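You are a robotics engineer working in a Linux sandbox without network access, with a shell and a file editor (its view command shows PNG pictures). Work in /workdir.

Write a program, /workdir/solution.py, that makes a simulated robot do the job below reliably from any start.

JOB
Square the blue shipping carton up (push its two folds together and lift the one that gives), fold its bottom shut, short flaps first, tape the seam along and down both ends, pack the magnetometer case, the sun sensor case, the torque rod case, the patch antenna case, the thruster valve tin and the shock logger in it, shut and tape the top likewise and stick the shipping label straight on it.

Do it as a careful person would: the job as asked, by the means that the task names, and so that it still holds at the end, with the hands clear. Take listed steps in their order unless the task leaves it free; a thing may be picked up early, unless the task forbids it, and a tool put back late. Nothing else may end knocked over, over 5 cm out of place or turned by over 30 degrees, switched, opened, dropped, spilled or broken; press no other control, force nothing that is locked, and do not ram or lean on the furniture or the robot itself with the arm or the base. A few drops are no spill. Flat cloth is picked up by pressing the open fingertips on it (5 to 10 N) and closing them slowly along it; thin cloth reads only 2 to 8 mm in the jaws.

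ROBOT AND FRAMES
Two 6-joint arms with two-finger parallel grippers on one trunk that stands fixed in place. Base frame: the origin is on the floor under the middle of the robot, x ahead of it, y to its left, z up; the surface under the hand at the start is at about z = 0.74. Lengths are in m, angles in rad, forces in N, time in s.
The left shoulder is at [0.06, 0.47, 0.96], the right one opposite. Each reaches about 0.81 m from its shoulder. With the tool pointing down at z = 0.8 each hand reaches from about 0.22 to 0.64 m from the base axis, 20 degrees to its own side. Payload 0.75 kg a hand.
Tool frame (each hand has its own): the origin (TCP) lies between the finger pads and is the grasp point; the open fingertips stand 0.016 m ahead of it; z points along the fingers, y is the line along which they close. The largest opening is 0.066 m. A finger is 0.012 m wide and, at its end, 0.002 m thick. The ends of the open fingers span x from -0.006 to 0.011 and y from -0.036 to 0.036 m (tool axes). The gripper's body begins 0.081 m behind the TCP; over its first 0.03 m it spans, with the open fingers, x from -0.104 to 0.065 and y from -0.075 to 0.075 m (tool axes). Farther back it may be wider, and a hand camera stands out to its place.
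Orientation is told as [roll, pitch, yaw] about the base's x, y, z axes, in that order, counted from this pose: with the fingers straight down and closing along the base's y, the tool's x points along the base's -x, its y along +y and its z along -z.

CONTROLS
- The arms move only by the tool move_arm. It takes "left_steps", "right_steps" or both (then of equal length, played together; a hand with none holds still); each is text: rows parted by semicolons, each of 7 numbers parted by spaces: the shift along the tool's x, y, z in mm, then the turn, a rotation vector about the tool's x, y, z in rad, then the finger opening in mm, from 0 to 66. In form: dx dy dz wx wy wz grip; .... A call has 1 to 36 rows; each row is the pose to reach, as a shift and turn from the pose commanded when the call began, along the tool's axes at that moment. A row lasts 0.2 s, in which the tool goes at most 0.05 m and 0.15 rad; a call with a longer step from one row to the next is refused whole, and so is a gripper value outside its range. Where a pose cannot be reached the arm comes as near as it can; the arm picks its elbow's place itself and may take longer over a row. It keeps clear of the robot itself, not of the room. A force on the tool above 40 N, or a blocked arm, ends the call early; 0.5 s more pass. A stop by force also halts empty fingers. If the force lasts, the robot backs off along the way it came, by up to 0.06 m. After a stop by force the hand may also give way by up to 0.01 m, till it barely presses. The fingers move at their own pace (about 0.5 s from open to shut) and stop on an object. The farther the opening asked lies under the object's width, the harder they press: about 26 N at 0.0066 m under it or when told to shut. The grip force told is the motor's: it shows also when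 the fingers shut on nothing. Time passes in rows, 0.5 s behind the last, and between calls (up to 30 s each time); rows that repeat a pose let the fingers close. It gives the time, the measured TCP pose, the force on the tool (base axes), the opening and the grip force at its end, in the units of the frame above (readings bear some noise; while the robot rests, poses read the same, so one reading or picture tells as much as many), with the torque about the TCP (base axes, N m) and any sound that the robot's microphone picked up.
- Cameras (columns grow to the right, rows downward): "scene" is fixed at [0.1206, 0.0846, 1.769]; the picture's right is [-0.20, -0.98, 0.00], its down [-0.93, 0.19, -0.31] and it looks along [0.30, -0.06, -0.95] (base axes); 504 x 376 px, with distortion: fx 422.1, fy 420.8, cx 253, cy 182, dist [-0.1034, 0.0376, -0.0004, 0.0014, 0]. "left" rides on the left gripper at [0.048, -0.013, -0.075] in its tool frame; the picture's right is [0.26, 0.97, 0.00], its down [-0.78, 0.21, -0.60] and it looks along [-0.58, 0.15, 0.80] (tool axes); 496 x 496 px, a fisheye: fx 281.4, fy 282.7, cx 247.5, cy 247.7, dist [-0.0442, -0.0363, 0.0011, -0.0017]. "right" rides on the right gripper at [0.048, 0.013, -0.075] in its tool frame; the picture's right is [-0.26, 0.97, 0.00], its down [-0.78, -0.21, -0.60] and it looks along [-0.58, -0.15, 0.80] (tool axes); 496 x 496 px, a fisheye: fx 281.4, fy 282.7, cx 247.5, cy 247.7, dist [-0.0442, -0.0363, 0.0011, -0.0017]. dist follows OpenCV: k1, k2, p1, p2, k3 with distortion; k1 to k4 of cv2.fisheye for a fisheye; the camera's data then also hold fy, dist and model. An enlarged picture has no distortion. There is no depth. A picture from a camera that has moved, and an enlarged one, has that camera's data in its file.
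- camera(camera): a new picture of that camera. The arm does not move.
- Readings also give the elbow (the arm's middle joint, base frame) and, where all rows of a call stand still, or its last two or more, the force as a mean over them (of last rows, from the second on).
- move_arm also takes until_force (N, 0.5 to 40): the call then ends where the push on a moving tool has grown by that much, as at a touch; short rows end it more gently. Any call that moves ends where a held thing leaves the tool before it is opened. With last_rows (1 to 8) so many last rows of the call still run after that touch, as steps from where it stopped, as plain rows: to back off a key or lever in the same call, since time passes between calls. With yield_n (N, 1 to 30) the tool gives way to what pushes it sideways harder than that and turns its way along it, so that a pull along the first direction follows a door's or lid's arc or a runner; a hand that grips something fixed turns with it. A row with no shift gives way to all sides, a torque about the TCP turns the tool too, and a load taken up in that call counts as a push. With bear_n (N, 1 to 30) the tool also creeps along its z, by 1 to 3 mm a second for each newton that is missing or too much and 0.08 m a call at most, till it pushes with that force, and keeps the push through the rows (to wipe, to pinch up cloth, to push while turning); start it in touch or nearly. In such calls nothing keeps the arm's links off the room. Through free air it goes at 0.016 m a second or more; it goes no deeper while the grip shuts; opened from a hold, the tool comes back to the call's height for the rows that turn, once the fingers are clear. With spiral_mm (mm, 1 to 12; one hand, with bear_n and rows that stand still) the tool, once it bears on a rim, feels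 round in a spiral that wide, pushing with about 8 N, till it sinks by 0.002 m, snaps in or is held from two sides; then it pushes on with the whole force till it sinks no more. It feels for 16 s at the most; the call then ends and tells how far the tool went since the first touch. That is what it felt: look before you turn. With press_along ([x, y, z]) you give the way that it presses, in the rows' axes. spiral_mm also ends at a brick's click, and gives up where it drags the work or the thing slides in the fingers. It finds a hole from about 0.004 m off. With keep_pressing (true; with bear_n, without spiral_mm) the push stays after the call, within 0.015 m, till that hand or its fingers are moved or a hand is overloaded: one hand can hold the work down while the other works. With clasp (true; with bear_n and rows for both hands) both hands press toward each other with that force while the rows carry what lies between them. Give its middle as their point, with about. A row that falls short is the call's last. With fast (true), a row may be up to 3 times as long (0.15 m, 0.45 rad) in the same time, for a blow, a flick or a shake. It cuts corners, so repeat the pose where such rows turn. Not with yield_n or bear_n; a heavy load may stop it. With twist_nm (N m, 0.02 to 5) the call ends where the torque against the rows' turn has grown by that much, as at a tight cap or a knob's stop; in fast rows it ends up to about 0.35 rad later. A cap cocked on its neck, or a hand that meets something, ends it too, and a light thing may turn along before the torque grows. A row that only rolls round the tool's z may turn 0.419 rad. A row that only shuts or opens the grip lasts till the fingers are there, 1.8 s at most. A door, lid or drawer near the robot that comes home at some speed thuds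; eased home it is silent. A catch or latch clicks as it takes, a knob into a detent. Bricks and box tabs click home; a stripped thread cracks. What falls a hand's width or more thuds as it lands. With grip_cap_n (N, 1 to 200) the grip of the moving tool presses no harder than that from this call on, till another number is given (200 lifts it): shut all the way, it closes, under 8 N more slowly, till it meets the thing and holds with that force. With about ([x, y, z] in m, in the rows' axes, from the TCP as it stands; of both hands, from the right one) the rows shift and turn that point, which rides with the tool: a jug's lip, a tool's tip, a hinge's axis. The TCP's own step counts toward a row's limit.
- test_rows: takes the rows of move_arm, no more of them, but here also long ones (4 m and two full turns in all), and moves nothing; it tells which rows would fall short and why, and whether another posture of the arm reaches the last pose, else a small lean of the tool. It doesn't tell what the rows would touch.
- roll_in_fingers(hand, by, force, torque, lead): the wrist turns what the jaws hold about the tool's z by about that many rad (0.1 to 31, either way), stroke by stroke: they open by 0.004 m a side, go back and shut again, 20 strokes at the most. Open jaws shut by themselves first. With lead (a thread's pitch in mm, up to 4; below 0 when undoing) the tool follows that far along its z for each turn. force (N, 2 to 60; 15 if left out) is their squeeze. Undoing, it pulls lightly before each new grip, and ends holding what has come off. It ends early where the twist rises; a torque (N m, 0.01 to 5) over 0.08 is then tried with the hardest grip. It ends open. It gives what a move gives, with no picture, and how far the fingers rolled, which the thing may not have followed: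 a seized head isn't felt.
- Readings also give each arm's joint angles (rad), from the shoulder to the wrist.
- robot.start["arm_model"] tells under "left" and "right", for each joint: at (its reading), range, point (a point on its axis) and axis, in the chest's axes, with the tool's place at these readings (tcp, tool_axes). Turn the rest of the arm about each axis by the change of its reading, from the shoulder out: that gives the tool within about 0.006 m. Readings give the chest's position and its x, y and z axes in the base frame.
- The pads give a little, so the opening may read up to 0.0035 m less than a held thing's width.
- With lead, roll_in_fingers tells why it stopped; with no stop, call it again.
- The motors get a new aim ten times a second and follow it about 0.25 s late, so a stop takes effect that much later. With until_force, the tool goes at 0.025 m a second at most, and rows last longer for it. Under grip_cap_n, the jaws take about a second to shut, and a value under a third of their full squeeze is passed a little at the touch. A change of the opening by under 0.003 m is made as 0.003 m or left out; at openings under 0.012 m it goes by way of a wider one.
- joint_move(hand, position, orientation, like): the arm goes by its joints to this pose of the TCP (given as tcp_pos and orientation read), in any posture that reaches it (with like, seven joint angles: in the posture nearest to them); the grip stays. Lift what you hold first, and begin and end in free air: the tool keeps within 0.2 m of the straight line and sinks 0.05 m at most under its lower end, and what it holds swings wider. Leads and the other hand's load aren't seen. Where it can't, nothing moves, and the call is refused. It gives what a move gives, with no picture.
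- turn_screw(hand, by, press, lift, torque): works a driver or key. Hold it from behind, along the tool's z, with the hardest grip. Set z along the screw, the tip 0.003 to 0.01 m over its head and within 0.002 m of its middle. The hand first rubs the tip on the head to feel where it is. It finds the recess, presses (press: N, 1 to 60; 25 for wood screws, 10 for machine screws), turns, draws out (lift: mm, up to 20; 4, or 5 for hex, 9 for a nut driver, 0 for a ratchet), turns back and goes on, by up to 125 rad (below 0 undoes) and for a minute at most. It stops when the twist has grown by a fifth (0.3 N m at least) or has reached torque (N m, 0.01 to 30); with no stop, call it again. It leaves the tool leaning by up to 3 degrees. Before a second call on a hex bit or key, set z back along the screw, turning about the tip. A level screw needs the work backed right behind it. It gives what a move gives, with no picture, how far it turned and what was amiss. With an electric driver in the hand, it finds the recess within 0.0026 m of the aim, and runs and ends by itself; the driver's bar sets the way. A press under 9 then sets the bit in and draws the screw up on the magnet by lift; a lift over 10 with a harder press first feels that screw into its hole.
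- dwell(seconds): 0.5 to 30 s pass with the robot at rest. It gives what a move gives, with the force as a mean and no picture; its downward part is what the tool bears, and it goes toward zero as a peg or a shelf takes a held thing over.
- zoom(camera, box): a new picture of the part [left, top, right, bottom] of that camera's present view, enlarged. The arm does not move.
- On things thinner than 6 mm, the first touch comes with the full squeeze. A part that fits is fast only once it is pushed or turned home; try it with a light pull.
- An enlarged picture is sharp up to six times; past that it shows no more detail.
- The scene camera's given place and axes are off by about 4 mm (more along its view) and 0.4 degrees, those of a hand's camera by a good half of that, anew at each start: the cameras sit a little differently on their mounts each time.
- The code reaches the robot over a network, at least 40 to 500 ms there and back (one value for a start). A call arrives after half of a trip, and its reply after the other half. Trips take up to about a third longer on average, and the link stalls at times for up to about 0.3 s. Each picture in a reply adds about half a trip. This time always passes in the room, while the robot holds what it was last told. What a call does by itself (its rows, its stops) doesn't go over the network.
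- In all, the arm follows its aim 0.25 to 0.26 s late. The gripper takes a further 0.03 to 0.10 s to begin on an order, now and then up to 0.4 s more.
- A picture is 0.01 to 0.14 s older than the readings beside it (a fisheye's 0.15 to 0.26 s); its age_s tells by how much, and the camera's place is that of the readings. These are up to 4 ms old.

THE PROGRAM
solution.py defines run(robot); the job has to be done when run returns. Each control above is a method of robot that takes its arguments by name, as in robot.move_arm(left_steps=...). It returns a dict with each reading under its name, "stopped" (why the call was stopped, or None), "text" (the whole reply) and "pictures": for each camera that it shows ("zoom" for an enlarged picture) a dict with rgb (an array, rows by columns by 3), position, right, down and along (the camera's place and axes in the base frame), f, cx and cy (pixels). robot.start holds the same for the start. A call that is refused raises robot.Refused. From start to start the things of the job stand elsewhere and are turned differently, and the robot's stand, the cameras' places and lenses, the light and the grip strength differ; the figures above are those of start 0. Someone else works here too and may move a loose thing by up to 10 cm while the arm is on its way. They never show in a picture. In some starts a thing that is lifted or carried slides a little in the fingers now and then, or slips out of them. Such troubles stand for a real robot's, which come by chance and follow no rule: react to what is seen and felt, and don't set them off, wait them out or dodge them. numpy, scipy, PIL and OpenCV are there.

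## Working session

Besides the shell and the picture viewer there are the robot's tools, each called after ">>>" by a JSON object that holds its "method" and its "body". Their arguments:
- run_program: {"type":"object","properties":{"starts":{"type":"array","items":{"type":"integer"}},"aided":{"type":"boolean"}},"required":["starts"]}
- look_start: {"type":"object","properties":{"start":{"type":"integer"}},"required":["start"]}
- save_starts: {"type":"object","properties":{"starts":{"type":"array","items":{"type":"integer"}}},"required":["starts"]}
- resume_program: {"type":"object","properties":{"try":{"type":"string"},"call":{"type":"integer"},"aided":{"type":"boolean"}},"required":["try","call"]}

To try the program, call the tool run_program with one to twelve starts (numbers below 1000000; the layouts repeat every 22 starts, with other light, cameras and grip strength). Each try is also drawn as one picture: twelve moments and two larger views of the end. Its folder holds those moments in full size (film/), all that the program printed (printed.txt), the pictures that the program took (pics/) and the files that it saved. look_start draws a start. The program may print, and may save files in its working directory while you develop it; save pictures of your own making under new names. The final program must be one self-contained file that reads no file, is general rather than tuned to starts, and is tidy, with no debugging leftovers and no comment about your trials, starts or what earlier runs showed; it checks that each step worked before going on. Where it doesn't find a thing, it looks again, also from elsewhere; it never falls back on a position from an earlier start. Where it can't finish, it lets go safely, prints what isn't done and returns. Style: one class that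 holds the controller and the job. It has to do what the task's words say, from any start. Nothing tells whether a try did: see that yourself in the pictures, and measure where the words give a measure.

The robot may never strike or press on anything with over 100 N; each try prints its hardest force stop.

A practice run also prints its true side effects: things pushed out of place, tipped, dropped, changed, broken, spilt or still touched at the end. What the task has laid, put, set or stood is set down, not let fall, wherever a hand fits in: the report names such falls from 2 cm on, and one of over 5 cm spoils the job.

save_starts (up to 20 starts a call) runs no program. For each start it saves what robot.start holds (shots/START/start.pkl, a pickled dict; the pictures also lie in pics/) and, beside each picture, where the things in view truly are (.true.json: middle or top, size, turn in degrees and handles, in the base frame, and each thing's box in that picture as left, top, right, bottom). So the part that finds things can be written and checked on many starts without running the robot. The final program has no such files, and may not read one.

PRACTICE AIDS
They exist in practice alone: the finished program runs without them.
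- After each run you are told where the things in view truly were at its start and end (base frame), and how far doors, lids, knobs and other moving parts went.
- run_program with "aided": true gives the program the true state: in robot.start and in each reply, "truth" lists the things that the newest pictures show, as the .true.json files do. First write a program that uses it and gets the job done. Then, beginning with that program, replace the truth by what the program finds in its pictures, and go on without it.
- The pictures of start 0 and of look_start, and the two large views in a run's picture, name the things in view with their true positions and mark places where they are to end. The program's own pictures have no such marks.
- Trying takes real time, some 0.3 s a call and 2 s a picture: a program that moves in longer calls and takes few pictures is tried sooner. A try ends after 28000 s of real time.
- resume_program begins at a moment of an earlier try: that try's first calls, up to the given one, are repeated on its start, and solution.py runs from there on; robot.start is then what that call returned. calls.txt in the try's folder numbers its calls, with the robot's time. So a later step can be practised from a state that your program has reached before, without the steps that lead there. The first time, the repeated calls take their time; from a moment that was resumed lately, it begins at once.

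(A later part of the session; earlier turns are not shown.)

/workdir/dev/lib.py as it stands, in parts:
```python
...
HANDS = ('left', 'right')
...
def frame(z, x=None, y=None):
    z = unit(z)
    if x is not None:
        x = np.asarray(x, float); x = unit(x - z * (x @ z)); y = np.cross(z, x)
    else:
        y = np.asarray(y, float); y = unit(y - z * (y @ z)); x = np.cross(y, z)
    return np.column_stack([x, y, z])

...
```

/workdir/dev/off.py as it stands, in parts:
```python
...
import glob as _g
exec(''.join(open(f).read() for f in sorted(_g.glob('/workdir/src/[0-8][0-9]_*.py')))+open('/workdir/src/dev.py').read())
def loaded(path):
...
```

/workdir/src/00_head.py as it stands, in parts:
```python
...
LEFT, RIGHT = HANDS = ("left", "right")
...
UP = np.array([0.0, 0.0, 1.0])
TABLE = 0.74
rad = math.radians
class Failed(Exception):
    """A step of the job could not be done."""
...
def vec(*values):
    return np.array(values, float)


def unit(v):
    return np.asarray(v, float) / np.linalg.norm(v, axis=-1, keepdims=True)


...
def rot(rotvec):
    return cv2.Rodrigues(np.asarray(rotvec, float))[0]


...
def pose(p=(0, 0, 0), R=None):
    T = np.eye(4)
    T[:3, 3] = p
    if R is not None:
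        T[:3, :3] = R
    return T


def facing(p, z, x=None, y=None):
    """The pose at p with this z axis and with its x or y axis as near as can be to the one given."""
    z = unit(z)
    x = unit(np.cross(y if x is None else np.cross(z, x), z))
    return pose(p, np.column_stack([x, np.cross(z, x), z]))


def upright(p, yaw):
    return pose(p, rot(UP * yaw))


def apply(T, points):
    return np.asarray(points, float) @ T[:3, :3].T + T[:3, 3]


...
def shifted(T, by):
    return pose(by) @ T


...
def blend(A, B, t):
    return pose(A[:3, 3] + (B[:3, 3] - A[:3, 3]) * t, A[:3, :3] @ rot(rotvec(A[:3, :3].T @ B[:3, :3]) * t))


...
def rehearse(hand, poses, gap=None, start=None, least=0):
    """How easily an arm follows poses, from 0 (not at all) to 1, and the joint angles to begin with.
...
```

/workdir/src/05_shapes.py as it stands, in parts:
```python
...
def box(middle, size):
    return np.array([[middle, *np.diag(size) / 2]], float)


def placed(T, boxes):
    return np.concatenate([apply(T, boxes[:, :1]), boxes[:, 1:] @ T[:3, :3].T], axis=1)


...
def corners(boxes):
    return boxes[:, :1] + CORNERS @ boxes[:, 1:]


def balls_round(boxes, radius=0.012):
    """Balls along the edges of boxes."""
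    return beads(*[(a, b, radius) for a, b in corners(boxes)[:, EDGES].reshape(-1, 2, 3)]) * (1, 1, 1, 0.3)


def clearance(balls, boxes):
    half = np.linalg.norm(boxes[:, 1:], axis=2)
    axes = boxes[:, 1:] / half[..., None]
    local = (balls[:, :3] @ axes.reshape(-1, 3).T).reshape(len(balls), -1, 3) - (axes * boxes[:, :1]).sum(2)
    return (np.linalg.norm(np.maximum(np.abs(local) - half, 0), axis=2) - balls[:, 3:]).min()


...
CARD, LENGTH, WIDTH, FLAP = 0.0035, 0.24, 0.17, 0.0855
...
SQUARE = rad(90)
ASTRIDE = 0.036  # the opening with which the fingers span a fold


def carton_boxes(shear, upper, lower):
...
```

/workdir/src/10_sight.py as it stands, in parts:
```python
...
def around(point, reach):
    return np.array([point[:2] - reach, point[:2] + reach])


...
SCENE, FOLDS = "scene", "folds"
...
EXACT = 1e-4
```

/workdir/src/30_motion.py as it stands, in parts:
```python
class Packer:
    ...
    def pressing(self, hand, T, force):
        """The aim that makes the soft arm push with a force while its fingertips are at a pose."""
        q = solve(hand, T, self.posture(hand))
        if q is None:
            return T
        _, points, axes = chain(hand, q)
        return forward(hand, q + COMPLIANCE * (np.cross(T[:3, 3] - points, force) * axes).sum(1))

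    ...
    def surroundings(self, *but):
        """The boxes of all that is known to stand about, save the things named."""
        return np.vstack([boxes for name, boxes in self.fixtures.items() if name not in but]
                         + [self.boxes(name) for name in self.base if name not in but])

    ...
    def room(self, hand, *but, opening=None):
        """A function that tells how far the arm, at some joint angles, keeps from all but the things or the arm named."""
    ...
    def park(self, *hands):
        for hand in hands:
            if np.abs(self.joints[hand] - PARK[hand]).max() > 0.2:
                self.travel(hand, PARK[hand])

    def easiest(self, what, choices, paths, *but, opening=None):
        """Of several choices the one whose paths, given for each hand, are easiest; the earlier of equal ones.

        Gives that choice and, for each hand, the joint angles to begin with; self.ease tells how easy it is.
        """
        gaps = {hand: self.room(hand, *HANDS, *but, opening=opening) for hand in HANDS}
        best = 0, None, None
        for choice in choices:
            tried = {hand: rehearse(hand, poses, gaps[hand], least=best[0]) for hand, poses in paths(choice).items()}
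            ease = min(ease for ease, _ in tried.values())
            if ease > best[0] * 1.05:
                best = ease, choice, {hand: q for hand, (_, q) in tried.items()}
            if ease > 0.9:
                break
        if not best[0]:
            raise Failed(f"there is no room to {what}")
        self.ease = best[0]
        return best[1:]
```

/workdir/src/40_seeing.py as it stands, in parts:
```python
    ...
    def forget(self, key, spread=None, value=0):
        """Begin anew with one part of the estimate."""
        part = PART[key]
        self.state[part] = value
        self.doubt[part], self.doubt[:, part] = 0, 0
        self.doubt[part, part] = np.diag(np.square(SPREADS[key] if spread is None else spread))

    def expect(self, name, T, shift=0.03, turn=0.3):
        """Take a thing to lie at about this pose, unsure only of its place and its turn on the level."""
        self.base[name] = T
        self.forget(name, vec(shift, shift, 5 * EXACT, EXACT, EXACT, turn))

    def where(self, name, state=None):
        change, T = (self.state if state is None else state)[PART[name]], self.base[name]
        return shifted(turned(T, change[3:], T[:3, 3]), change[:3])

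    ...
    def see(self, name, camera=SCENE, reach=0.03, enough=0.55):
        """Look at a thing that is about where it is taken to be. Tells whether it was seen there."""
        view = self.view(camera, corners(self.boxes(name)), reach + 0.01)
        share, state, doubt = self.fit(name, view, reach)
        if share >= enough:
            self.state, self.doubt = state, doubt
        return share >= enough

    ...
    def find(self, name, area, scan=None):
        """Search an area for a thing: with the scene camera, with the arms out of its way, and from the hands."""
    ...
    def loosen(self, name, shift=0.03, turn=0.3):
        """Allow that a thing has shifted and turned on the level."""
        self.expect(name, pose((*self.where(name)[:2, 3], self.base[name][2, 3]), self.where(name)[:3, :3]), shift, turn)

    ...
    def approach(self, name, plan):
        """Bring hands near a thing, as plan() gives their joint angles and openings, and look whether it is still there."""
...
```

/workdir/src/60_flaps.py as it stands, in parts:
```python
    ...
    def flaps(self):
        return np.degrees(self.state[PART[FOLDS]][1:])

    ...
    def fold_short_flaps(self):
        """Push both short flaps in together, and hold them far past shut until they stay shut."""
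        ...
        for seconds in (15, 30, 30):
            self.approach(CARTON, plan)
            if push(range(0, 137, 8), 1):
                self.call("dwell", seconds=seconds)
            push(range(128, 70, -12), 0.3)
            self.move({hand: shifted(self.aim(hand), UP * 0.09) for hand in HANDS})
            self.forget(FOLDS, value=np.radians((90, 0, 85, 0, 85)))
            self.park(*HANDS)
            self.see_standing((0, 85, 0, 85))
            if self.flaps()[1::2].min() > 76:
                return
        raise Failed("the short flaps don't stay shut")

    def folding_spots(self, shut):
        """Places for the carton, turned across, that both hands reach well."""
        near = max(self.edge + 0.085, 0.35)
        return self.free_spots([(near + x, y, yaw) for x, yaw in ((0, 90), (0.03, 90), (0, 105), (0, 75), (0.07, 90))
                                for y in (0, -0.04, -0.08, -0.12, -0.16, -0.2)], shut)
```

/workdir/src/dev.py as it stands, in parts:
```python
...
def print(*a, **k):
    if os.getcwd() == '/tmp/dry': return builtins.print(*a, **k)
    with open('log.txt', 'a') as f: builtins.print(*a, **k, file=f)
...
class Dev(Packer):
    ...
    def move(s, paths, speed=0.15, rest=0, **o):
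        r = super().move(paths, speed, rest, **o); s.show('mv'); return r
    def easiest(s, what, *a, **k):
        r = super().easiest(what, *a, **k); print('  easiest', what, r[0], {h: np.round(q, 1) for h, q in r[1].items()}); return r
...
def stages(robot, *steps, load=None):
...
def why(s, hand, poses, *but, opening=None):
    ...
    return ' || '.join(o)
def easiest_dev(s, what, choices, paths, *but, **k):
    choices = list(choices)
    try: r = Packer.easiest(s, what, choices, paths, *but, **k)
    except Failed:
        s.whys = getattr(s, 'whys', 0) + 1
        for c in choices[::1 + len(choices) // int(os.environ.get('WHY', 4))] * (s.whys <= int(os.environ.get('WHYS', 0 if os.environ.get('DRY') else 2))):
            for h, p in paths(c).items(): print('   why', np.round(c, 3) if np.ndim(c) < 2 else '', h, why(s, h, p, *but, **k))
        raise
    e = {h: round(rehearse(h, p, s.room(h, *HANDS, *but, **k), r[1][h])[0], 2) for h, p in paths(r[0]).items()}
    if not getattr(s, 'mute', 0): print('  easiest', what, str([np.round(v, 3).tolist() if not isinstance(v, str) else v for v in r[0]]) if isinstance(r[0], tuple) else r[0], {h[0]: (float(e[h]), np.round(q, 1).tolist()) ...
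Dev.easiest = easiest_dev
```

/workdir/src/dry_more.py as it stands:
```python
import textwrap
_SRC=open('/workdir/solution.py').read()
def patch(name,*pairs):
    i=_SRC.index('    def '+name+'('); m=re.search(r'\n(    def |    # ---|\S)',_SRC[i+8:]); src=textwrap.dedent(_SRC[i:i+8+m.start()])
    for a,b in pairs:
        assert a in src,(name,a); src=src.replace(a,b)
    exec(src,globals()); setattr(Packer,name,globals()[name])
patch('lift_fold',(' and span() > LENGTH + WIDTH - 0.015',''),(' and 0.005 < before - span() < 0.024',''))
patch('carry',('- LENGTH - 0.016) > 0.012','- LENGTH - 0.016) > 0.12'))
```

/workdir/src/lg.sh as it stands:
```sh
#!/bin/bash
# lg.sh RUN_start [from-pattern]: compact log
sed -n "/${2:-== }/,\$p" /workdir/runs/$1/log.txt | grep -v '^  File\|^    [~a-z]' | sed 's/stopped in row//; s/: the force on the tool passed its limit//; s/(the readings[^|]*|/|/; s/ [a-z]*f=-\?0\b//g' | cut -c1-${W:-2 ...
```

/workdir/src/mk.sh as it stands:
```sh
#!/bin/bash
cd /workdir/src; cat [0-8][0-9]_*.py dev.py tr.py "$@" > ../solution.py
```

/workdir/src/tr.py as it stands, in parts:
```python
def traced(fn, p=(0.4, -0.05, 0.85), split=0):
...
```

```bash
cd /workdir/src; ./lg.sh 069_start0 | sed 's/ g65.[0-9]//g; s/ [a-z]*f=-\?[012]\b//g'
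```

```text
== test
left x up 0.9510565162951538
right x up 0.9510565162951536
[126] t=243 mv | l [0.374 0.082 0.878] e[ 7 6 -2] F[-4 13 2] | r [ 0.368 -0.169 0.877] e[ 5 -6 -2] F[ -3 -12 2] p18 truth ([0.288, -0.042, 0.876], -91.0, 90) lw=90 bw=90 rw=90
[128] t=245 mv | l [0.374 0.082 0.896] e[ 8 6 -3] F[ 4 9 -3] | r [ 0.368 -0.169 0.896] e[ 5 -6 -2] F[ 4 -11 -4] up truth ([0.288, -0.042, 0.876], -91.0, 90) lw=90 bw=90 rw=90 wait truth ([0.288, -0.042, 0.876], -91.0, 90) lw=90 bw=90 rw=90
[132] t=250 mv | l [0.372 0.103 0.875] e[-1 0 -1] F[ 4 -2 -4] | r [ 0.365 -0.189 0.875] e[-1 0 -1] F[ 4 2 -4]
[133] t=253 mv | l [0.373 0.084 0.877] e[ 6 7 -2] F[-4 12 2] | r [ 0.368 -0.169 0.876] e[ 5 -6 -2] F[ -4 -12 2] p26 truth ([0.287, -0.042, 0.876], -91.0, 90) lw=90 bw=90 rw=90
[135] t=254 mv | l [0.373 0.083 0.895] e[ 6 6 -5] F[-1 12 -5] | r [ 0.367 -0.169 0.895] e[ 4 -6 -3] F[ -1 -14 -4] up truth ([0.287, -0.042, 0.876], -91.0, 90) lw=89 bw=91 rw=89 wait truth ([0.287, -0.042, 0.876], -91.0, 90) lw=89 bw=91 rw=89
[139] t=260 mv | l [0.371 0.104 0.875] e[-2 0 -1] F[ 4 -3 -4] | r [ 0.366 -0.19 0.877] e[-1 0 1] F[ 4 2 -2]
[140] t=262 mv | l [0.373 0.085 0.877] e[ 6 8 -3] F[-4 12 1] | r [ 0.368 -0.171 0.877] e[ 5 -7 -2] F[ -4 -12 1] p34 truth ([0.293, -0.042, 0.876], -80.0, 90) lw=78 bw=102 rw=78
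[142] t=263 mv | l [0.368 0.078 0.9 ] e[1 0 0] F[ 0 1 -2] | r [ 0.364 -0.164 0.899] e[1 0 0] F[ 0 0 -4] up truth ([0.298, -0.041, 0.876], -72.0, 90) lw=70 bw=102 rw=70 wait truth ([0.298, -0.041, 0.876], -71.0, 90) lw=69 bw=102 rw=69
[146] t=269 mv | l [0.372 0.106 0.875] e[ 0 0 -1] F[ 4 -4 -4] | r [ 0.365 -0.191 0.876] e[-1 0 0] F[ 4 1 -3]
[147] t=271 mv | l [0.368 0.078 0.881] e[1 0 0] F[-4 5 1] | r [ 0.364 -0.164 0.88 ] e[0 0 0] F[-3 -3 2] p42 truth ([0.298, -0.041, 0.876], -71.0, 90) lw=68 bw=112 rw=68
[149] t=273 mv | l [0.367 0.078 0.901] e[0 0 0] F[-1 1 -3] | r [ 0.363 -0.164 0.899] e[ 0 0 -1] F[ 0 -1 -4] up truth ([0.298, -0.041, 0.876], -70.0, 90) lw=68 bw=112 rw=68 wait truth ([0.298, -0.041, 0.876], -70.0, 90) lw=68 bw=112 rw=68
[153] t=278 mv | l [0.372 0.106 0.875] e[-1 0 0] F[ 4 -4 -3] | r [ 0.365 -0.192 0.875] e[-1 0 -1] F[ 4 2 -2]
[154] t=280 mv | l [0.368 0.078 0.881] e[1 0 0] F[-4 4 2] | r [ 0.365 -0.165 0.88 ] e[1 0 1] F[-4 -3 1] p50 truth ([0.298, -0.042, 0.876], -70.0, 90) lw=68 bw=112 rw=68
[156] t=282 mv | l [0.366 0.078 0.9 ] e[-1 -1 0] F[ 0 1 -4] | r [ 0.364 -0.165 0.899] e[0 0 0] F[ 0 0 -4] up truth ([0.298, -0.042, 0.876], -69.0, 90) lw=68 bw=112 rw=68 wait truth ([0.298, -0.042, 0.876], -69.0, 90) lw=67 bw=112 rw=67
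[160] t=287 mv | l [0.372 0.107 0.876] e[0 0 0] F[ 4 -4 -2] | r [ 0.365 -0.193 0.875] e[-1 -1 -1] F[ 6 3 -3]
 truth ([0.298, -0.042, 0.876], -69.0, 90) lw=67 bw=113 rw=67
[160] t=287 end | l [0.372 0.107 0.876] e[0 0 0] F[ 4 -4 -2] | r [ 0.365 -0.193 0.875] e[-1 -1 -1] F[ 6 3 -3]
```

```bash
cd /workdir/src/old; for f in xg x3 x4 x5 x6 x7 x8; do echo "## $f"; cut -c1-280 $f.py; done
```

```text
## xg
ROLLER=vec(0.141,-0.05,0)
def gunpose(at,u,tau):
    x=-UP*math.cos(tau)-u*math.sin(tau); T=facing((0,0,0),np.cross(UP,u),x=x); T[:3,3]=at-T[:3,:3]@ROLLER; return T
## x3
def run(robot):
    s = Dev(robot); s.load('/workdir/runs/038_start2/g1.pkl')
    G = upright((0.503, -0.332, 0.949), rad(5)) @ pose(R=rot((0, rad(38), 0))); s.H = inverse(G) @ s.at(RIGHT); print(s.H)
    s.C = C = vec(0.389, -0.039, 0.9285); s.u = u = heading(rad(146))
    W = lambda a, b, t=0: gunpose(C + u * a + UP * b, u, rad(t)) @ s.H
    T = W(-0.18, -0.03); T0 = shifted(s.aim(RIGHT), vec(-0.06, 0, 0.1)); s.move({RIGHT: T0})
    s.swing(RIGHT, facing(T0[:3, 3], -UP, x=np.cross(UP, u)), near=vec(0.3, 0, 2, 0, 1, -1)); s.move({RIGHT: T}); s.rep('a', T[:3, 3] - UP * 0.12); s.save('t0')
    s.move({RIGHT: [W(-0.16, -0.05), W(-0.142, -0.05)]}, speed=0.05); s.show()
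    for a in (-0.136, -0.130, -0.124): s.move({RIGHT: W(a, -0.05)}, speed=0.02); s.show()
    print(s.reading['text'][-300:]); s.rep('b', C - u * 0.12, 0.12)
    s.move({RIGHT: W(-0.127, -0.01)}, speed=0.03); s.rep('c', C - u * 0.12, 0.12)
    s.move({RIGHT: [W(-0.129, 0.002), W(-0.122, 0.007), W(-0.11, 0.005), W(-0.08, 0.005)]}, speed=0.02); s.rep('d', C - u * 0.12, 0.12)
    s.move({RIGHT: W(-0.01, 0.005)}, speed=0.04); s.rep('e', C - u * 0.08, 0.14); s.save('t1'); print(s.reading['text'][-300:])
## x4
def run(robot):
    s = Dev(robot); s.restore('/workdir/runs/039_start2/t0.pkl'); C, u = s.C, s.u
    W = lambda a, b, t=0: gunpose(C + u * a + UP * b, u, rad(t)) @ s.H
    s.load[RIGHT] = (0.3, apply(inverse(s.H), (0.02, -0.005, -0.005))); D = []
    for a, b, t in [(-0.18, 0.01, 0), (-0.2, -0.05, 0), (-0.16, -0.05, 0), (-0.16, 0.02, 0), (-0.1, 0.04, 0), (-0.06, 0.04, 0), (-0.15, 0.04, 20), (-0.2, 0.0, 40), (-0.22, -0.04, 40), (-0.2, 0.02, 20), (-0.18, -0.03, 0)]:
        s.move({RIGHT: W(a, b, t)}, speed=0.08, rest=1); T, P, A = chain(RIGHT, s.joints[RIGHT]); tq = (np.cross(apply(T, s.load[RIGHT][1]) - P, -9.81 * 0.3 * UP) * A).sum(1)
        D.append((s.read_joints(RIGHT) - s.joints[RIGHT], tq, s.side[RIGHT].copy())); print(np.round(D[-1][0] * 1000), np.round(tq, 2), D[-1][2], np.round(s.lag(RIGHT) * 1000))
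    D = np.array(D); c = (D[:, 0] * D[:, 1]).sum(0) / ((D[:, 1] ** 2).sum(0) + 0.003); print('compliance', c * 1000); COMPLIANCE[:] = c
    s.move({RIGHT: [W(-0.16, -0.05), W(-0.142, -0.05)]}, speed=0.05); s.show()
    for a in (-0.136, -0.130, -0.124): s.move({RIGHT: W(a, -0.05)}, speed=0.02); s.show()
    s.move({RIGHT: W(-0.127, -0.01)}, speed=0.03); s.rep('c', C - u * 0.12, 0.12)
    s.move({RIGHT: [W(-0.129, 0.004), W(-0.125, 0.012), W(-0.11, 0.009), W(-0.08, 0.005)]}, speed=0.02); s.rep('d', C - u * 0.12, 0.12)
    s.move({RIGHT: W(-0.01, 0.005)}, speed=0.04); s.rep('e', C - u * 0.08, 0.14); s.save('t1')
## x5
def run(robot):
    s = Dev(robot); s.restore('/workdir/runs/040_start2/t1.pkl'); C, u = s.C, s.u; w = -np.cross(UP, u)
    W = lambda a, b, t=0: gunpose(C + u * a + UP * b - w * 0.002, u, rad(t)) @ s.H
    s.move({LEFT: [shifted(s.aim(LEFT), UP * 0.04), (shifted(s.aim(LEFT), UP * 0.05 + w * 0.1), 0.04)]})
    L = facing(C + w * 0.062 + u * 0.0, -UP * math.cos(rad(40)) - w * math.sin(rad(40)) - u * 0.1, y=u); L = L if L[:3, 0] @ w < 0 else L @ pose(R=rot(UP * math.pi))
    s.move({LEFT: shifted(L, UP * 0.04)}); s.move({LEFT: shifted(L, -UP * 0.010)}, speed=0.04); s.show()
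    s.move({RIGHT: [W(0.05, 0.006, 22)]}, speed=0.04); s.rep('a', C, 0.18); s.shot('l1', LEFT)
    s.move({RIGHT: [W(0.115, 0.006, 45), W(0.127, 0.004, 45), W(0.133, -0.003, 45), W(0.128, -0.015, 45), W(0.126, -0.05, 45)]}, speed=0.03); s.rep('b', C + u * 0.04, 0.2); s.save('t2')
    for t in (35, 25):
        s.move({RIGHT: W(0.126 + (45 - t) * 0.0003, -0.05, t)}, speed=0.03); s.show()
    s.move({RIGHT: W(0.16, -0.05, 25)}, speed=0.03); s.show(); s.move({RIGHT: W(0.19, -0.05, 45)}, speed=0.03); s.rep('d', C + u * 0.12, 0.14); s.shot('l2', LEFT); s.save('t3')
## x6
def run(robot):
    s = Dev(robot); s.restore('/workdir/runs/042_start2/t3.pkl'); C, u = s.C, s.u; w = -np.cross(UP, u)
    W = lambda a, b, t=0: gunpose(C + u * a + UP * b - w * 0.002, u, rad(t)) @ s.H
    t = 60
    s.move({RIGHT: [W(0.17, 0.0, t), W(0.135, 0.0, t)]}, speed=0.05)
    s.move({RIGHT: [W(0.116, 0.0, t)]}, speed=0.02); s.show()
    for b in range(8, 65, 8):
        s.move({RIGHT: [W(0.116, -b / 1000, t)]}, speed=0.02); s.show(str(b))
    print([k for k in s.reading]); s.rep(None)
    s.move({RIGHT: W(0.19, -0.05, t)}, speed=0.05); s.rep('b', C + u * 0.125 - UP * 0.03, 0.06); s.save('t4')
## x7
def run(robot):
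    s = Dev(robot); s.restore('/workdir/runs/044_start2/t4.pkl'); C, u = s.C, s.u; w = -np.cross(UP, u)
    W = lambda a, b, t=0: gunpose(C + u * a + UP * b - w * 0.002, u, rad(t)) @ s.H
    s.move({RIGHT: [W(0.116, -0.055, 60)]}, speed=0.02); s.show()
    for t in range(55, 29, -5):
        s.move({RIGHT: [W(0.116 + max(0, 45 - t) * 0.0004, -0.055, t)]}, speed=0.02); s.show(str(t))
    s.move({RIGHT: W(0.17, -0.05, 40)}, speed=0.02); s.rep('b', C + u * 0.125 - UP * 0.03, 0.06)
    s.move({RIGHT: [W(0.165, 0.03, 35)]}, speed=0.02)
    s.move({LEFT: [shifted(s.aim(LEFT), UP * 0.08), shifted(s.aim(LEFT), UP * 0.1 + w * 0.15)]}); s.rep(None, C, 0.2)
    s.move({RIGHT: [W(0.05, 0.05, 20), W(-0.1, 0.05, 0)]}, speed=0.05)
    s.save('t5')
    G = upright((0.442, -0.338, 0.769), rad(5)); T = G @ facing((-0.05, -0.018, -0.017), -UP, x=(1, 0, 0))
    nose = apply(G, (0.145, -0.05, -0.029)); pad = backed(T, TIP)[:3, 3]
    def A(b): return shifted(T, apply(turned(pose(), G[:3, 1] * rad(b), nose), pad) - pad)
    T0 = shifted(A(38), vec(-0.06, 0, 0.2))
    s.move({RIGHT: facing(T0[:3, 3], -UP, x=np.cross(UP, u))}); s.swing(RIGHT, T0, near=vec(0.3, 0, 2, 0, 1, -2.8)); s.rep(None)
    s.move({RIGHT: shifted(A(38), UP * 0.02)}, speed=0.08); s.move({RIGHT: A(37)}, speed=0.03); s.rep('c', G[:3, 3])
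    s.set_grip({RIGHT: 0}, grip_cap_n=10); s.load[RIGHT] = NO_LOAD
    s.move({RIGHT: [A(b) for b in (30, 20)]}, speed=0.05); s.rep(None, G[:3, 3])
    s.move({RIGHT: [A(b) for b in (10, 0)]}, speed=0.05); s.rep(None, G[:3, 3])
    s.set_grip({RIGHT: 0.05}, grip_cap_n=200); s.move({RIGHT: backed(T, 0.15)}); s.rep('d', G[:3, 3]); s.save('t6')
    T = facing(C - u * 0.26 - w * 0.1 + UP * 0.06, -UP + u * 0.3 + w * 0.2, x=-u - w * 0.5); print(solve(RIGHT, T)); s.swing(RIGHT, T); s.shot('e', RIGHT); s.save('t7')
## x8
def run(robot):
    s = Dev(robot); s.restore('/workdir/runs/039_start2/t0.pkl'); C, u = s.C, s.u; w = -np.cross(UP, u); D = []
    s.load = {LEFT: NO_LOAD, RIGHT: (0.3, apply(inverse(s.H), (0.02, -0.005, -0.005)))}
    W = lambda a, b, t=0: gunpose(C + u * a + UP * b - w * 0.001, u, rad(t)) @ s.H
    def log():
        for h in HANDS: D.append((h, solve(h, s.sent[h], s.joints[h]), s.read_joints(h), s.joints[h], np.r_[s.reading[h + '_force'], s.reading[h + '_ft_torque']], s.side[h].copy()))
    def go(*k, sp=0.02):
        s.move({RIGHT: [W(*x) for x in k]}, speed=sp, rest=2); log(); r = apply(inverse(s.H), ROLLER)
        print(s.n, k[-1], np.round(np.array([u, w, UP]) @ (apply(s.at(RIGHT), r) - apply(s.aim(RIGHT), r)) * 1000), np.round((s.sent[RIGHT][2, 3] - s.read_pose(RIGHT)[2, 3]) * 1000))
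    log(); s.move({LEFT: shifted(s.aim(LEFT), -UP * 0.012)}, speed=0.03)
    go((-0.16, -0.045, -15), sp=0.04); go((-0.14, -0.045, -15))
    for a in (-0.13, -0.125, -0.12, -0.115, -0.11): go((a, -0.045, -15))
    for b in (-0.03, -0.015): go((-0.11, b, -15))
    go((-0.115, 0.0, -15), (-0.118, 0.008, -15)); go((-0.11, 0.003, -15))
    for a in (-0.09, -0.07, -0.05, -0.03, -0.01): go((a, 0.0, -15 + (a + 0.11) * 150))
    s.rep('e', C - u * 0.08, 0.14); s.save('t1')
    s.move({LEFT: [shifted(s.aim(LEFT), UP * 0.05), (shifted(s.aim(LEFT), UP * 0.06 + w * 0.1), 0.04)]}); log()
    L = facing(C + w * 0.062 + u * 0.0, -UP * math.cos(rad(40)) - w * math.sin(rad(40)) - u * 0.1, y=u); L = L if L[:3, 0] @ w < 0 else L @ pose(R=rot(UP * math.pi))
    s.move({LEFT: shifted(L, UP * 0.04)}); log(); s.move({LEFT: shifted(L, -UP * 0.012)}, speed=0.04); log(); s.move({LEFT: shifted(L, -UP * 0.018)}, speed=0.04)
    for a in (0.02, 0.05, 0.08, 0.11): go((a, 0.002, (a + 0.01) * 400))
    go((0.125, 0.002, 55), (0.132, -0.002, 60)); go((0.125, -0.008, 60))
    for b in (-0.015, -0.03, -0.045): go((0.114, b, 60))
    s.save('t2')
    for t in (45, 35, 25): go((0.116 + max(0, 45 - t) * 0.0003, -0.045, t))
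    go((0.122, -0.06, 25)); go((0.17, -0.06, 45))
    s.rep('f', C + u * 0.125 - UP * 0.03, 0.12); pickle.dump(D, open('D.pkl', 'wb'))
```

```bash
cd /workdir/runs; for r in 038 039 040 041 042 043 044 045 046 047 050 051 052; do echo "$r: $(ls ${r}_start2 | grep -v 'film\|pics\|printed\|calls\|solution' | tr '\n' ' ')"; done; sed -n '/^def run/,$p' 050_start2/solution.py | cut -c1-250 | head -30; cut -c1-200 050_start2/printed.txt | head -50
```

```text
038: a.png b.png c.png g0.pkl g1.pkl h0.png h1.png h2.png 
039: a.png b.png c.png d.png e.png t0.pkl t1.pkl 
040: c.png d.png e.png t1.pkl 
041: a.png b.png c.png d.png l0.png l1.png t2.pkl 
042: a.png b.png d.png l1.png l2.png t2.pkl t3.pkl 
043: a.png b.png t4.pkl 
044: b.png t4.pkl 
045: b.png 
046: 
047: 
050: D.pkl e.png f.png t1.pkl t2.pkl 
051: a.png b.png c.png d.png e.png f.png g.png h.png i.png l0.pkl l1.pkl 
052: a.png b.png b2.png c.png d.png e.png f.png g.png l2.pkl l3.pkl 
def run(robot):
    s = Dev(robot); s.restore('/workdir/runs/039_start2/t0.pkl'); C, u = s.C, s.u; w = -np.cross(UP, u); D = []
    s.load = {LEFT: NO_LOAD, RIGHT: (0.3, apply(inverse(s.H), (0.02, -0.005, -0.005)))}
    W = lambda a, b, t=0: gunpose(C + u * a + UP * b - w * 0.001, u, rad(t)) @ s.H
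    def log():
        for h in HANDS: D.append((h, solve(h, s.sent[h], s.joints[h]), s.read_joints(h), s.joints[h], np.r_[s.reading[h + '_force'], s.reading[h + '_ft_torque']], s.side[h].copy()))
    def go(*k, sp=0.02):
        s.move({RIGHT: [W(*x) for x in k]}, speed=sp, rest=2); log(); r = apply(inverse(s.H), ROLLER)
        print(s.n, k[-1], np.round(np.array([u, w, UP]) @ (apply(s.at(RIGHT), r) - apply(s.aim(RIGHT), r)) * 1000), np.round((s.sent[RIGHT][2, 3] - s.read_pose(RIGHT)[2, 3]) * 1000))
    log(); s.move({LEFT: shifted(s.aim(LEFT), -UP * 0.012)}, speed=0.03)
    go((-0.16, -0.045, -15), sp=0.04); go((-0.14, -0.045, -15))
    for a in (-0.13, -0.125, -0.12, -0.115, -0.11): go((a, -0.045, -15))
    for b in (-0.03, -0.015): go((-0.11, b, -15))
    go((-0.115, 0.0, -15), (-0.118, 0.008, -15)); go((-0.11, 0.003, -15))
    for a in (-0.09, -0.07, -0.05, -0.03, -0.01): go((a, 0.0, -15 + (a + 0.11) * 150))
    s.rep('e', C - u * 0.08, 0.14); s.save('t1')
    s.move({LEFT: [shifted(s.aim(LEFT), UP * 0.05), (shifted(s.aim(LEFT), UP * 0.06 + w * 0.1), 0.04)]}); log()
    L = facing(C + w * 0.062 + u * 0.0, -UP * math.cos(rad(40)) - w * math.sin(rad(40)) - u * 0.1, y=u); L = L if L[:3, 0] @ w < 0 else L @ pose(R=rot(UP * math.pi))
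    s.move({LEFT: shifted(L, UP * 0.04)}); log(); s.move({LEFT: shifted(L, -UP * 0.012)}, speed=0.04); log(); s.move({LEFT: shifted(L, -UP * 0.018)}, speed=0.04)
    for a in (0.02, 0.05, 0.08, 0.11): go((a, 0.002, (a + 0.01) * 400))
    go((0.125, 0.002, 55), (0.132, -0.002, 60)); go((0.125, -0.008, 60))
    for b in (-0.015, -0.03, -0.045): go((0.114, b, 60))
    s.save('t2')
    for t in (45, 35, 25): go((0.116 + max(0, 45 - t) * 0.0003, -0.045, t))
    go((0.122, -0.06, 25)); go((0.17, -0.06, 45))
    s.rep('f', C + u * 0.125 - UP * 0.03, 0.12); pickle.dump(D, open('D.pkl', 'wb'))
194 (-0.16, -0.045, -15) [-2.  1.  2.] 18.0
195 (-0.14, -0.045, -15) [ 1.  1. -2.] 43.0
196 (-0.13, -0.045, -15) [-8.  1. -2.] 40.0
197 (-0.125, -0.045, -15) [-11.   0.  -1.] 39.0
198 (-0.12, -0.045, -15) [-15.   0.  -2.] 39.0
    199 heard: rip
199 (-0.115, -0.045, -15) [-18.  -2.  -3.] 39.0
200 (-0.11, -0.045, -15) [-22.  -2.  -3.] 37.0
    201 heard: rip
201 (-0.11, -0.03, -15) [-21.  -3.  -1.] 43.0
    202 heard: rip
202 (-0.11, -0.015, -15) [-21.  -3.  -1.] 43.0
203 (-0.118, 0.008, -15) [-7. -1.  1.] 17.0
    204 heard: rip
204 (-0.11, 0.003, -15) [-17.  -1.   3.] 33.0
205 (-0.09, 0.0, -12.0) [-30.  -1.   7.] 24.0
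206 (-0.07, 0.0, -9.0) [-33.   1.   9.] 22.0
207 (-0.05, 0.0, -6.0) [-1.  2. 12.] 23.0
    208 heard: snap, rip
208 (-0.03, 0.0, -3.0) [-0.  5. 12.] 23.0
    209 heard: rip
209 (-0.01, 0.0, 0.0) [-0.  5. 12.] 22.0
[209] t=356  | l [ 0.339 -0.005  0.932] e[-1 -6 21] F[-1  3 18] g66.0 | r [ 0.432 -0.044  1.132] e[ 0  0 12] F[5 5 2] g21.7
e carton ([0.341, -0.111, 0.876], -34.0, 90) lw=92 rw=92 bw=88 ltf=-0 rbf=91 lbf=93 bbf=90 btf=0 rtf=0 fbf=90 ftf=1 gun ([0.577, -0.159, 1.031], -138.0, 88)
checkpoint t1 call 210
    215 heard: rip, rip
215 (0.02, 0.002, 12.0) [ 2.  5. 11.] 8.0
    216 heard: rip
216 (0.05, 0.002, 24.000000000000004) [-0.  5. 12.] 7.0
    217 heard: rip, rip
217 (0.08, 0.002, 36.0) [-3.  4. 12.] 7.0
    218 heard: rip
218 (0.11, 0.002, 48.0) [-4.  4. 13.] 8.0
219 (0.132, -0.002, 60) [ 5. -0. -4.] 19.0
220 (0.125, -0.008, 60) [ 9. -1. -8.] 43.0
    221 heard: rip
221 (0.114, -0.015, 60) [ 17.  -1. -10.] 41.0
    222 heard: rip
222 (0.114, -0.03, 60) [15. -1. -9.] 12.0
223 (0.114, -0.045, 60) [15.  0. -9.] 12.0
checkpoint t2 call 223
    224 heard: snap
224 (0.116, -0.045, 45) [12. -3. -9.] 39.0
225 (0.11900000000000001, -0.045, 35) [13.  0. -2.] 33.0
226 (0.12200000000000001, -0.045, 25) [14.  1.  2.] 29.0
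227 (0.122, -0.06, 25) [21.  7. 10.] -3.0
228 (0.17, -0.06, 45) [5. 1. 0.] 17.0
[228] t=413  | l [0.424 0.009 0.933] e[ 1 -3 22] F[-2  4 17] g40.1 | r [0.163 0.138 1.026] e[-1  1  2] F[ 2 -6 -4] g22.0
f carton ([0.341, -0.111, 0.876], -34.0, 90) lw=92 rw=92 bw=88 ltf=-0 rbf=91 lbf=93 bbf=90 btf=0 rtf=0 fbf=90 ftf=1 gun ([0.577, -0.159, 1.031], -138.0, 88)
```

```bash
cd /workdir/src; cp 55_carry.py old/55_carry_v1.py; cat > 55_carry.py <<'E'

    # ------------------------------------------------------------ moving the carton

    def hull(self):
        """The box round the square carton with its upper flaps straight, in its own frame."""
        points = corners(carton_boxes(SQUARE, np.zeros(4), self.lower_flaps)).reshape(-1, 3)
        return box((points.min(0) + points.max(0)) / 2, np.ptp(points, axis=0))

    def resting(self, T, lift=0.0):
        """A pose of the carton, raised or lowered until its lowest point is so high over the table."""
        return shifted(T, UP * (TABLE + lift - corners(placed(T, self.hull()))[..., 2].min()))

    def spots(self, places, roll=0):
        """The carton's poses at places (x, y, yaw), with x counted from as near to the robot as the table allows."""
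        near = max(self.edge + 0.085, 0.35)
        return [self.resting(upright((near + x, y, 0), rad(yaw)) @ pose(R=rot((rad(roll), 0, 0)))) for x, y, yaw in places]

    def see_carton(self, flaps=None):
        """Measure where the squared carton is, with its upper flaps at about these angles."""
        self.loosen(CARTON, 0.015, 0.1)
        if flaps is not None:
            self.forget(FOLDS, [0.04] + [0.15] * 4, np.radians((90, *flaps)))
        if not self.see(CARTON, SCENE, 0.02):
            self.find(CARTON, around(self.where(CARTON)[:3, 3], 0.15))

    def at_carton(self, hand, grasp, T, out=0.0):
        """An open hand with both fingertips on a short wall (corner 0) or astride one of its corners (1 or -1)."""
        corner, middle, sign, pitch = grasp
        side = 1 if hand == LEFT else -1
        normal = T[:3, :3] @ unit((1, corner, 0)) * side
        tip = apply(T, middle + side * vec(LENGTH / 2 + CARD, corner * (WIDTH / 2 + CARD), 0))
        tip += normal * (out + 0.008 * math.sin(rad(abs(pitch))) - abs(corner) * CLASP / 2)
        return facing(tip, -normal, y=np.cross(T[:3, 2], normal) * sign) @ pose(R=rot((0, rad(pitch), 0)))

    def carry(self, spots, then=None):
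        """Take the carton to the best of some spots; then(T) tells how easy the next steps would be at one.

        It is slid by two corners, or, to be rolled over, lifted by its short walls. Only the very ends of the
        fingers hold by friction, so for that they point almost straight at the walls.
        """
        rolls = abs(self.where(CARTON)[2, 2] - spots[0][2, 2]) > 0.5
        others = balls_round(self.surroundings(CARTON, "table", "platform"))
        way = {}

        def course(goal):
            start = self.resting(self.where(CARTON))
            between = [self.resting(blend(start, goal, t), 0.04 * rolls) for t in np.linspace(0, 1, 9)]
            return [start, *between, self.resting(goal, 0.006 * rolls), goal]

        def path(hand, grasp, steps):
            return [self.at_carton(hand, grasp, T, out) for T, out in
                    [(steps[0], 0.035), *zip(steps[:1] + steps[1:-2:2] + steps[-1:], itertools.repeat(0)), (steps[-1], 0.035)]]

        def plan():
            best = 0, None
            for goal, corner in itertools.product(spots, (0,) if rolls else (-1, 1)):
                steps, tried = course(goal), {}
                gaps = [clearance(others, placed(T, self.hull())) for T in steps[3:]]
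                ease = min(1, 0.2 + min(gaps) / 0.02, gaps[-1] / 0.025)
                ease = min(ease, then(goal)) if then and ease > best[0] * 1.1 else ease
                middle = sum(T[2, :3] * (0.87 - T[2, 3]) for T in (steps[0], goal)).clip((0, -0.042, -0.03), (0, 0.042, 0.03))
                grasps = [(corner, middle, sign, pitch) for pitch in ((8, 0, -8) if rolls else (25, -30, 10)) for sign in (1, -1)]
                try:
                    for hand in HANDS:
                        tried[hand] = self.easiest("hold the carton", grasps, lambda grasp: {hand: path(hand, grasp, steps)},
                                                   CARTON, opening=CLASP, least=best[0] * 1.1, most=ease)
                        ease = self.ease
                except Failed:
                    continue
                best = ease, dict(tried, steps=steps)
                if ease > 0.7:
                    break
            if not best[0]:
                raise Failed("there is no way to move the carton")
            way.update(best[1])
            return {hand: (way[hand][1][hand], CLASP) for hand in HANDS}

        def holding(steps, *outs):
            """The hands' paths for poses of the carton, or, for one, with the hands so far out from it."""
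            paths = {hand: [self.at_carton(hand, way[hand][0], T, out) for T in steps for out in outs or [0]] for hand in HANDS}
            across = [unit((right - left)[:3, 3]) * 10 * (rolls and not outs) for left, right in zip(*paths.values())]
            return {hand: [self.pressing(hand, T, force * side) for T, force in zip(paths[hand], across)]
                    for hand, side in zip(HANDS, (1, -1))}

        self.approach(CARTON, plan)
        steps = course(way["steps"][-1])
        self.move(holding(steps[:1], 0.008), 0.05)
        self.move(holding(steps[:1]), 0.025)
        if self.move(holding(steps[1:-1]), 0.1 if rolls else 0.07) and rolls:
            self.move(holding([shifted(steps[-1], -UP * 0.002)]), 0.02)
        self.move(holding(steps[-1:], 0.003, 0.035), 0.04)
        self.expect(CARTON, steps[-1])
        self.park(*HANDS)
        self.see_carton(self.flaps())
E
python3 - <<'E'
s=open('/workdir/src/05_shapes.py').read()
s=s.replace("ASTRIDE = 0.036  # the opening with which the fingers span a fold\n","ASTRIDE, CLASP = 0.036, 0.06  # the openings with which the fingers span a fold and hold the carton\n")
open('/workdir/src/05_shapes.py','w').write(s)
s=open('/workdir/src/30_motion.py').read()
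old=s[s.index("    def easiest(self"):]
new='''    def easiest(self, what, choices, paths, *but, opening=None, least=0, most=0.9):
        """Of several choices the one whose paths, given for each hand, are easiest; the earlier of equal ones.

        Gives that choice and, for each hand, the joint angles to begin with; self.ease tells how easy it is.
        """
        gaps = {hand: self.room(hand, *HANDS, *but, opening=opening) for hand in HANDS}
        self.ease, best = least, None
        for choice in choices:
            if self.ease >= most:
                break
            tried = {hand: rehearse(hand, poses, gaps[hand], least=self.ease) for hand, poses in paths(choice).items()}
            ease = min(most, *[ease for ease, _ in tried.values()])
            if ease > self.ease * (1.05 if best else 1):
                self.ease, best = ease, (choice, {hand: q for hand, (_, q) in tried.items()})
        if not best:
            raise Failed(f"there is no room to {what}")
        return best
'''
s=s.replace(old,new)
open('/workdir/src/30_motion.py','w').write(s)
s=open('/workdir/src/60_flaps.py').read()
s=s[:s.index("\n    def folding_spots")].replace("see_standing","see_carton")
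open('/workdir/src/60_flaps.py','w').write(s)
s=open('/workdir/src/dev.py').read()
s=s.replace("print('   why', np.round(c, 3) if np.ndim(c) < 2 else '', h, why(s, h, p, *but, **k))","print('   why', brief(c), h, why(s, h, p, *but, opening=k.get('opening')))")
s=s.replace("s.room(h, *HANDS, *but, **k)","s.room(h, *HANDS, *but, opening=k.get('opening'))")
s=s.replace("str([np.round(v, 3).tolist() if not isinstance(v, str) else v for v in r[0]]) if isinstance(r[0], tuple) else r[0]","brief(r[0])")
s=s.replace("def easiest_dev(","def brief(c): return [brief(v) for v in c] if isinstance(c, tuple) else c if isinstance(c, str) else 'T' if np.ndim(c) > 1 else np.round(c, 3).tolist()\ndef easiest_dev(")
s=s.replace("    except Failed:\n        s.whys","    except Failed:\n        if k.get('least'): raise\n        s.whys")
open('/workdir/src/dev.py','w').write(s)
E
sed -i "/patch('carry'/d" dry_more.py
cat > y.py <<'E'
ACROSS = [(x, y, yaw) for x, yaw in ((0, 90), (0.03, 90), (0, 105), (0, 75), (0.07, 90)) for y in (-0.04, 0, -0.08, -0.12, -0.16, 0.04)]
DIAG = [(x, y, yaw) for x, yaw in ((0, 145), (0, 135), (0.03, 135)) for y in (-0.1, -0.14, -0.06, -0.18)]
def up(s): s.carry(s.spots(ACROSS))
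def shorts(s): s.fold_short_flaps()
def diag(s): s.carry(s.spots(DIAG))
def back(s): s.carry(s.spots(ACROSS))
def taped(s): s.forget(FOLDS, [EXACT] * 5, np.radians((90, 90, 90, 90, 90)))
def relabel(s): s.lower_flaps = SQUARE; s.expect(CARTON, s.where(CARTON) @ pose(R=rot((math.pi, 0, 0)))); s.forget(FOLDS, [EXACT] * 5, np.radians((90, 0, 0, 0, 0)))
def lay(s): s.carry([T for pair in zip(s.spots(ACROSS, 90), s.spots(ACROSS, -90)) for T in pair])
def run(robot):
    if os.environ.get('DRY'): stages(robot, 'survey', 'square_up', up, shorts, diag, taped, back, relabel, lay, up, shorts, diag)
    else: stages(robot, 'see_lying', traced(up), '>up', shorts, '>sh', traced(diag), '>di', load='sq')
E
./mk.sh y.py; time ./dry.py 0 | cut -c1-200 | tail -40
```

```text
  easiest hold the carton [-1, [0.0, 0.0, -0.012], -1, 25] {'r': (0.56, [1.2, 0.2, 2.8, 0.5, -0.9, -0.1])}
  easiest hold the carton [-1, [0.0, 0.0, -0.012], 1, -30] {'l': (0.65, [-0.4, 1.0, 0.9, -1.0, 1.7, -1.1])}
  easiest hold the carton [-1, [0.0, 0.0, -0.012], 1, -30] {'l': (0.65, [-0.4, 1.0, 0.9, -1.0, 1.7, -1.1])}
  easiest hold the carton [-1, [0.0, 0.0, -0.012], 1, -30] {'l': (0.65, [-0.4, 1.0, 0.9, -1.0, 1.7, -1.1])}
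  easiest hold the carton [-1, [0.0, 0.0, -0.012], 1, -30] {'l': (0.65, [-0.4, 1.0, 0.9, -1.0, 1.7, -1.1])}
  easiest hold the carton [-1, [0.0, 0.0, -0.012], 1, -30] {'l': (0.65, [-0.4, 1.0, 0.9, -1.0, 1.7, -1.1])}
  easiest hold the carton [-1, [0.0, 0.0, -0.012], 1, -30] {'l': (0.65, [-0.4, 1.0, 0.9, -1.0, 1.7, -1.1])}
  easiest hold the carton [-1, [0.0, 0.0, -0.012], 1, -30] {'l': (0.65, [-0.4, 1.0, 0.9, -1.0, 1.7, -1.1])}
  easiest hold the carton [-1, [0.0, 0.0, -0.012], 1, -30] {'l': (0.65, [-0.4, 1.0, 0.9, -1.0, 1.7, -1.1])}
  easiest hold the carton [-1, [0.0, 0.0, -0.012], 1, -30] {'l': (0.65, [-0.4, 1.0, 0.9, -1.0, 1.7, -1.1])}
  easiest hold the carton [-1, [0.0, 0.0, -0.012], 1, -30] {'l': (0.65, [-0.4, 1.0, 0.9, -1.0, 1.7, -1.1])}
  easiest hold the carton [-1, [0.0, 0.0, -0.012], 1, -30] {'l': (0.65, [-0.4, 1.0, 0.9, -1.0, 1.7, -1.1])}
== taped
== back
  easiest hold the carton [-1, [0.0, 0.0, -0.012], 1, -30] {'l': (0.65, [-0.8, 0.3, 2.3, -2.2, 0.6, -0.5])}
  easiest hold the carton [-1, [0.0, 0.0, -0.012], -1, 25] {'r': (0.56, [0.1, 0.5, 2.0, -1.9, -1.3, 0.7])}
  easiest hold the carton [-1, [0.0, 0.0, -0.012], -1, 25] {'l': (0.99, [-0.8, 0.4, 2.3, 0.8, -0.7, -0.4])}
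  easiest hold the carton [-1, [0.0, 0.0, -0.012], -1, 25] {'r': (0.97, [0.1, 0.5, 2.0, -1.9, -1.3, 0.7])}
== relabel
== lay
  easiest hold the carton [0, [0.0, 0.041, 0.006], 1, 8] {'l': (0.99, [-0.5, 0.5, 2.4, 0.8, -1.3, -0.2])}
  easiest hold the carton [0, [0.0, 0.041, 0.006], 1, 8] {'r': (0.98, [0.2, 0.8, 1.7, -1.7, -1.5, 0.7])}
== up
  easiest hold the carton [0, [0.0, 0.041, 0.03], -1, 8] {'l': (0.54, [-0.4, 0.7, 2.0, 1.4, -1.5, -2.0])}
  easiest hold the carton [0, [0.0, 0.041, 0.03], -1, 8] {'r': (0.9, [0.2, 0.7, 2.0, -1.6, -1.6, 2.0])}
  easiest hold the carton [0, [0.0, 0.041, 0.03], -1, 8] {'l': (0.97, [-0.4, 0.7, 2.0, 1.4, -1.5, -2.0])}
  easiest hold the carton [0, [0.0, 0.041, 0.03], -1, 8] {'r': (0.9, [0.2, 0.7, 2.0, -1.6, -1.6, 2.0])}
== shorts
  easiest fold the short flaps 0 {'l': (0.99, [-0.7, 0.4, 1.9, -1.0, 0.6, 0.1])}
  easiest fold the short flaps 0 {'r': (0.98, [0.1, 0.1, 2.3, 1.0, 0.9, -0.6])}
== diag
Traceback (most recent call last):
  File "<string>", line 1316, in stages
  File "<string>", line 1365, in diag
  File "<string>", line 1182, in carry
  File "<string>", line 948, in approach
  File "<string>", line 1171, in plan
Failed: there is no way to move the carton

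dry end 0 386.79999999999995
real	0m9.974s
user	0m10.082s
sys	0m0.052s
```

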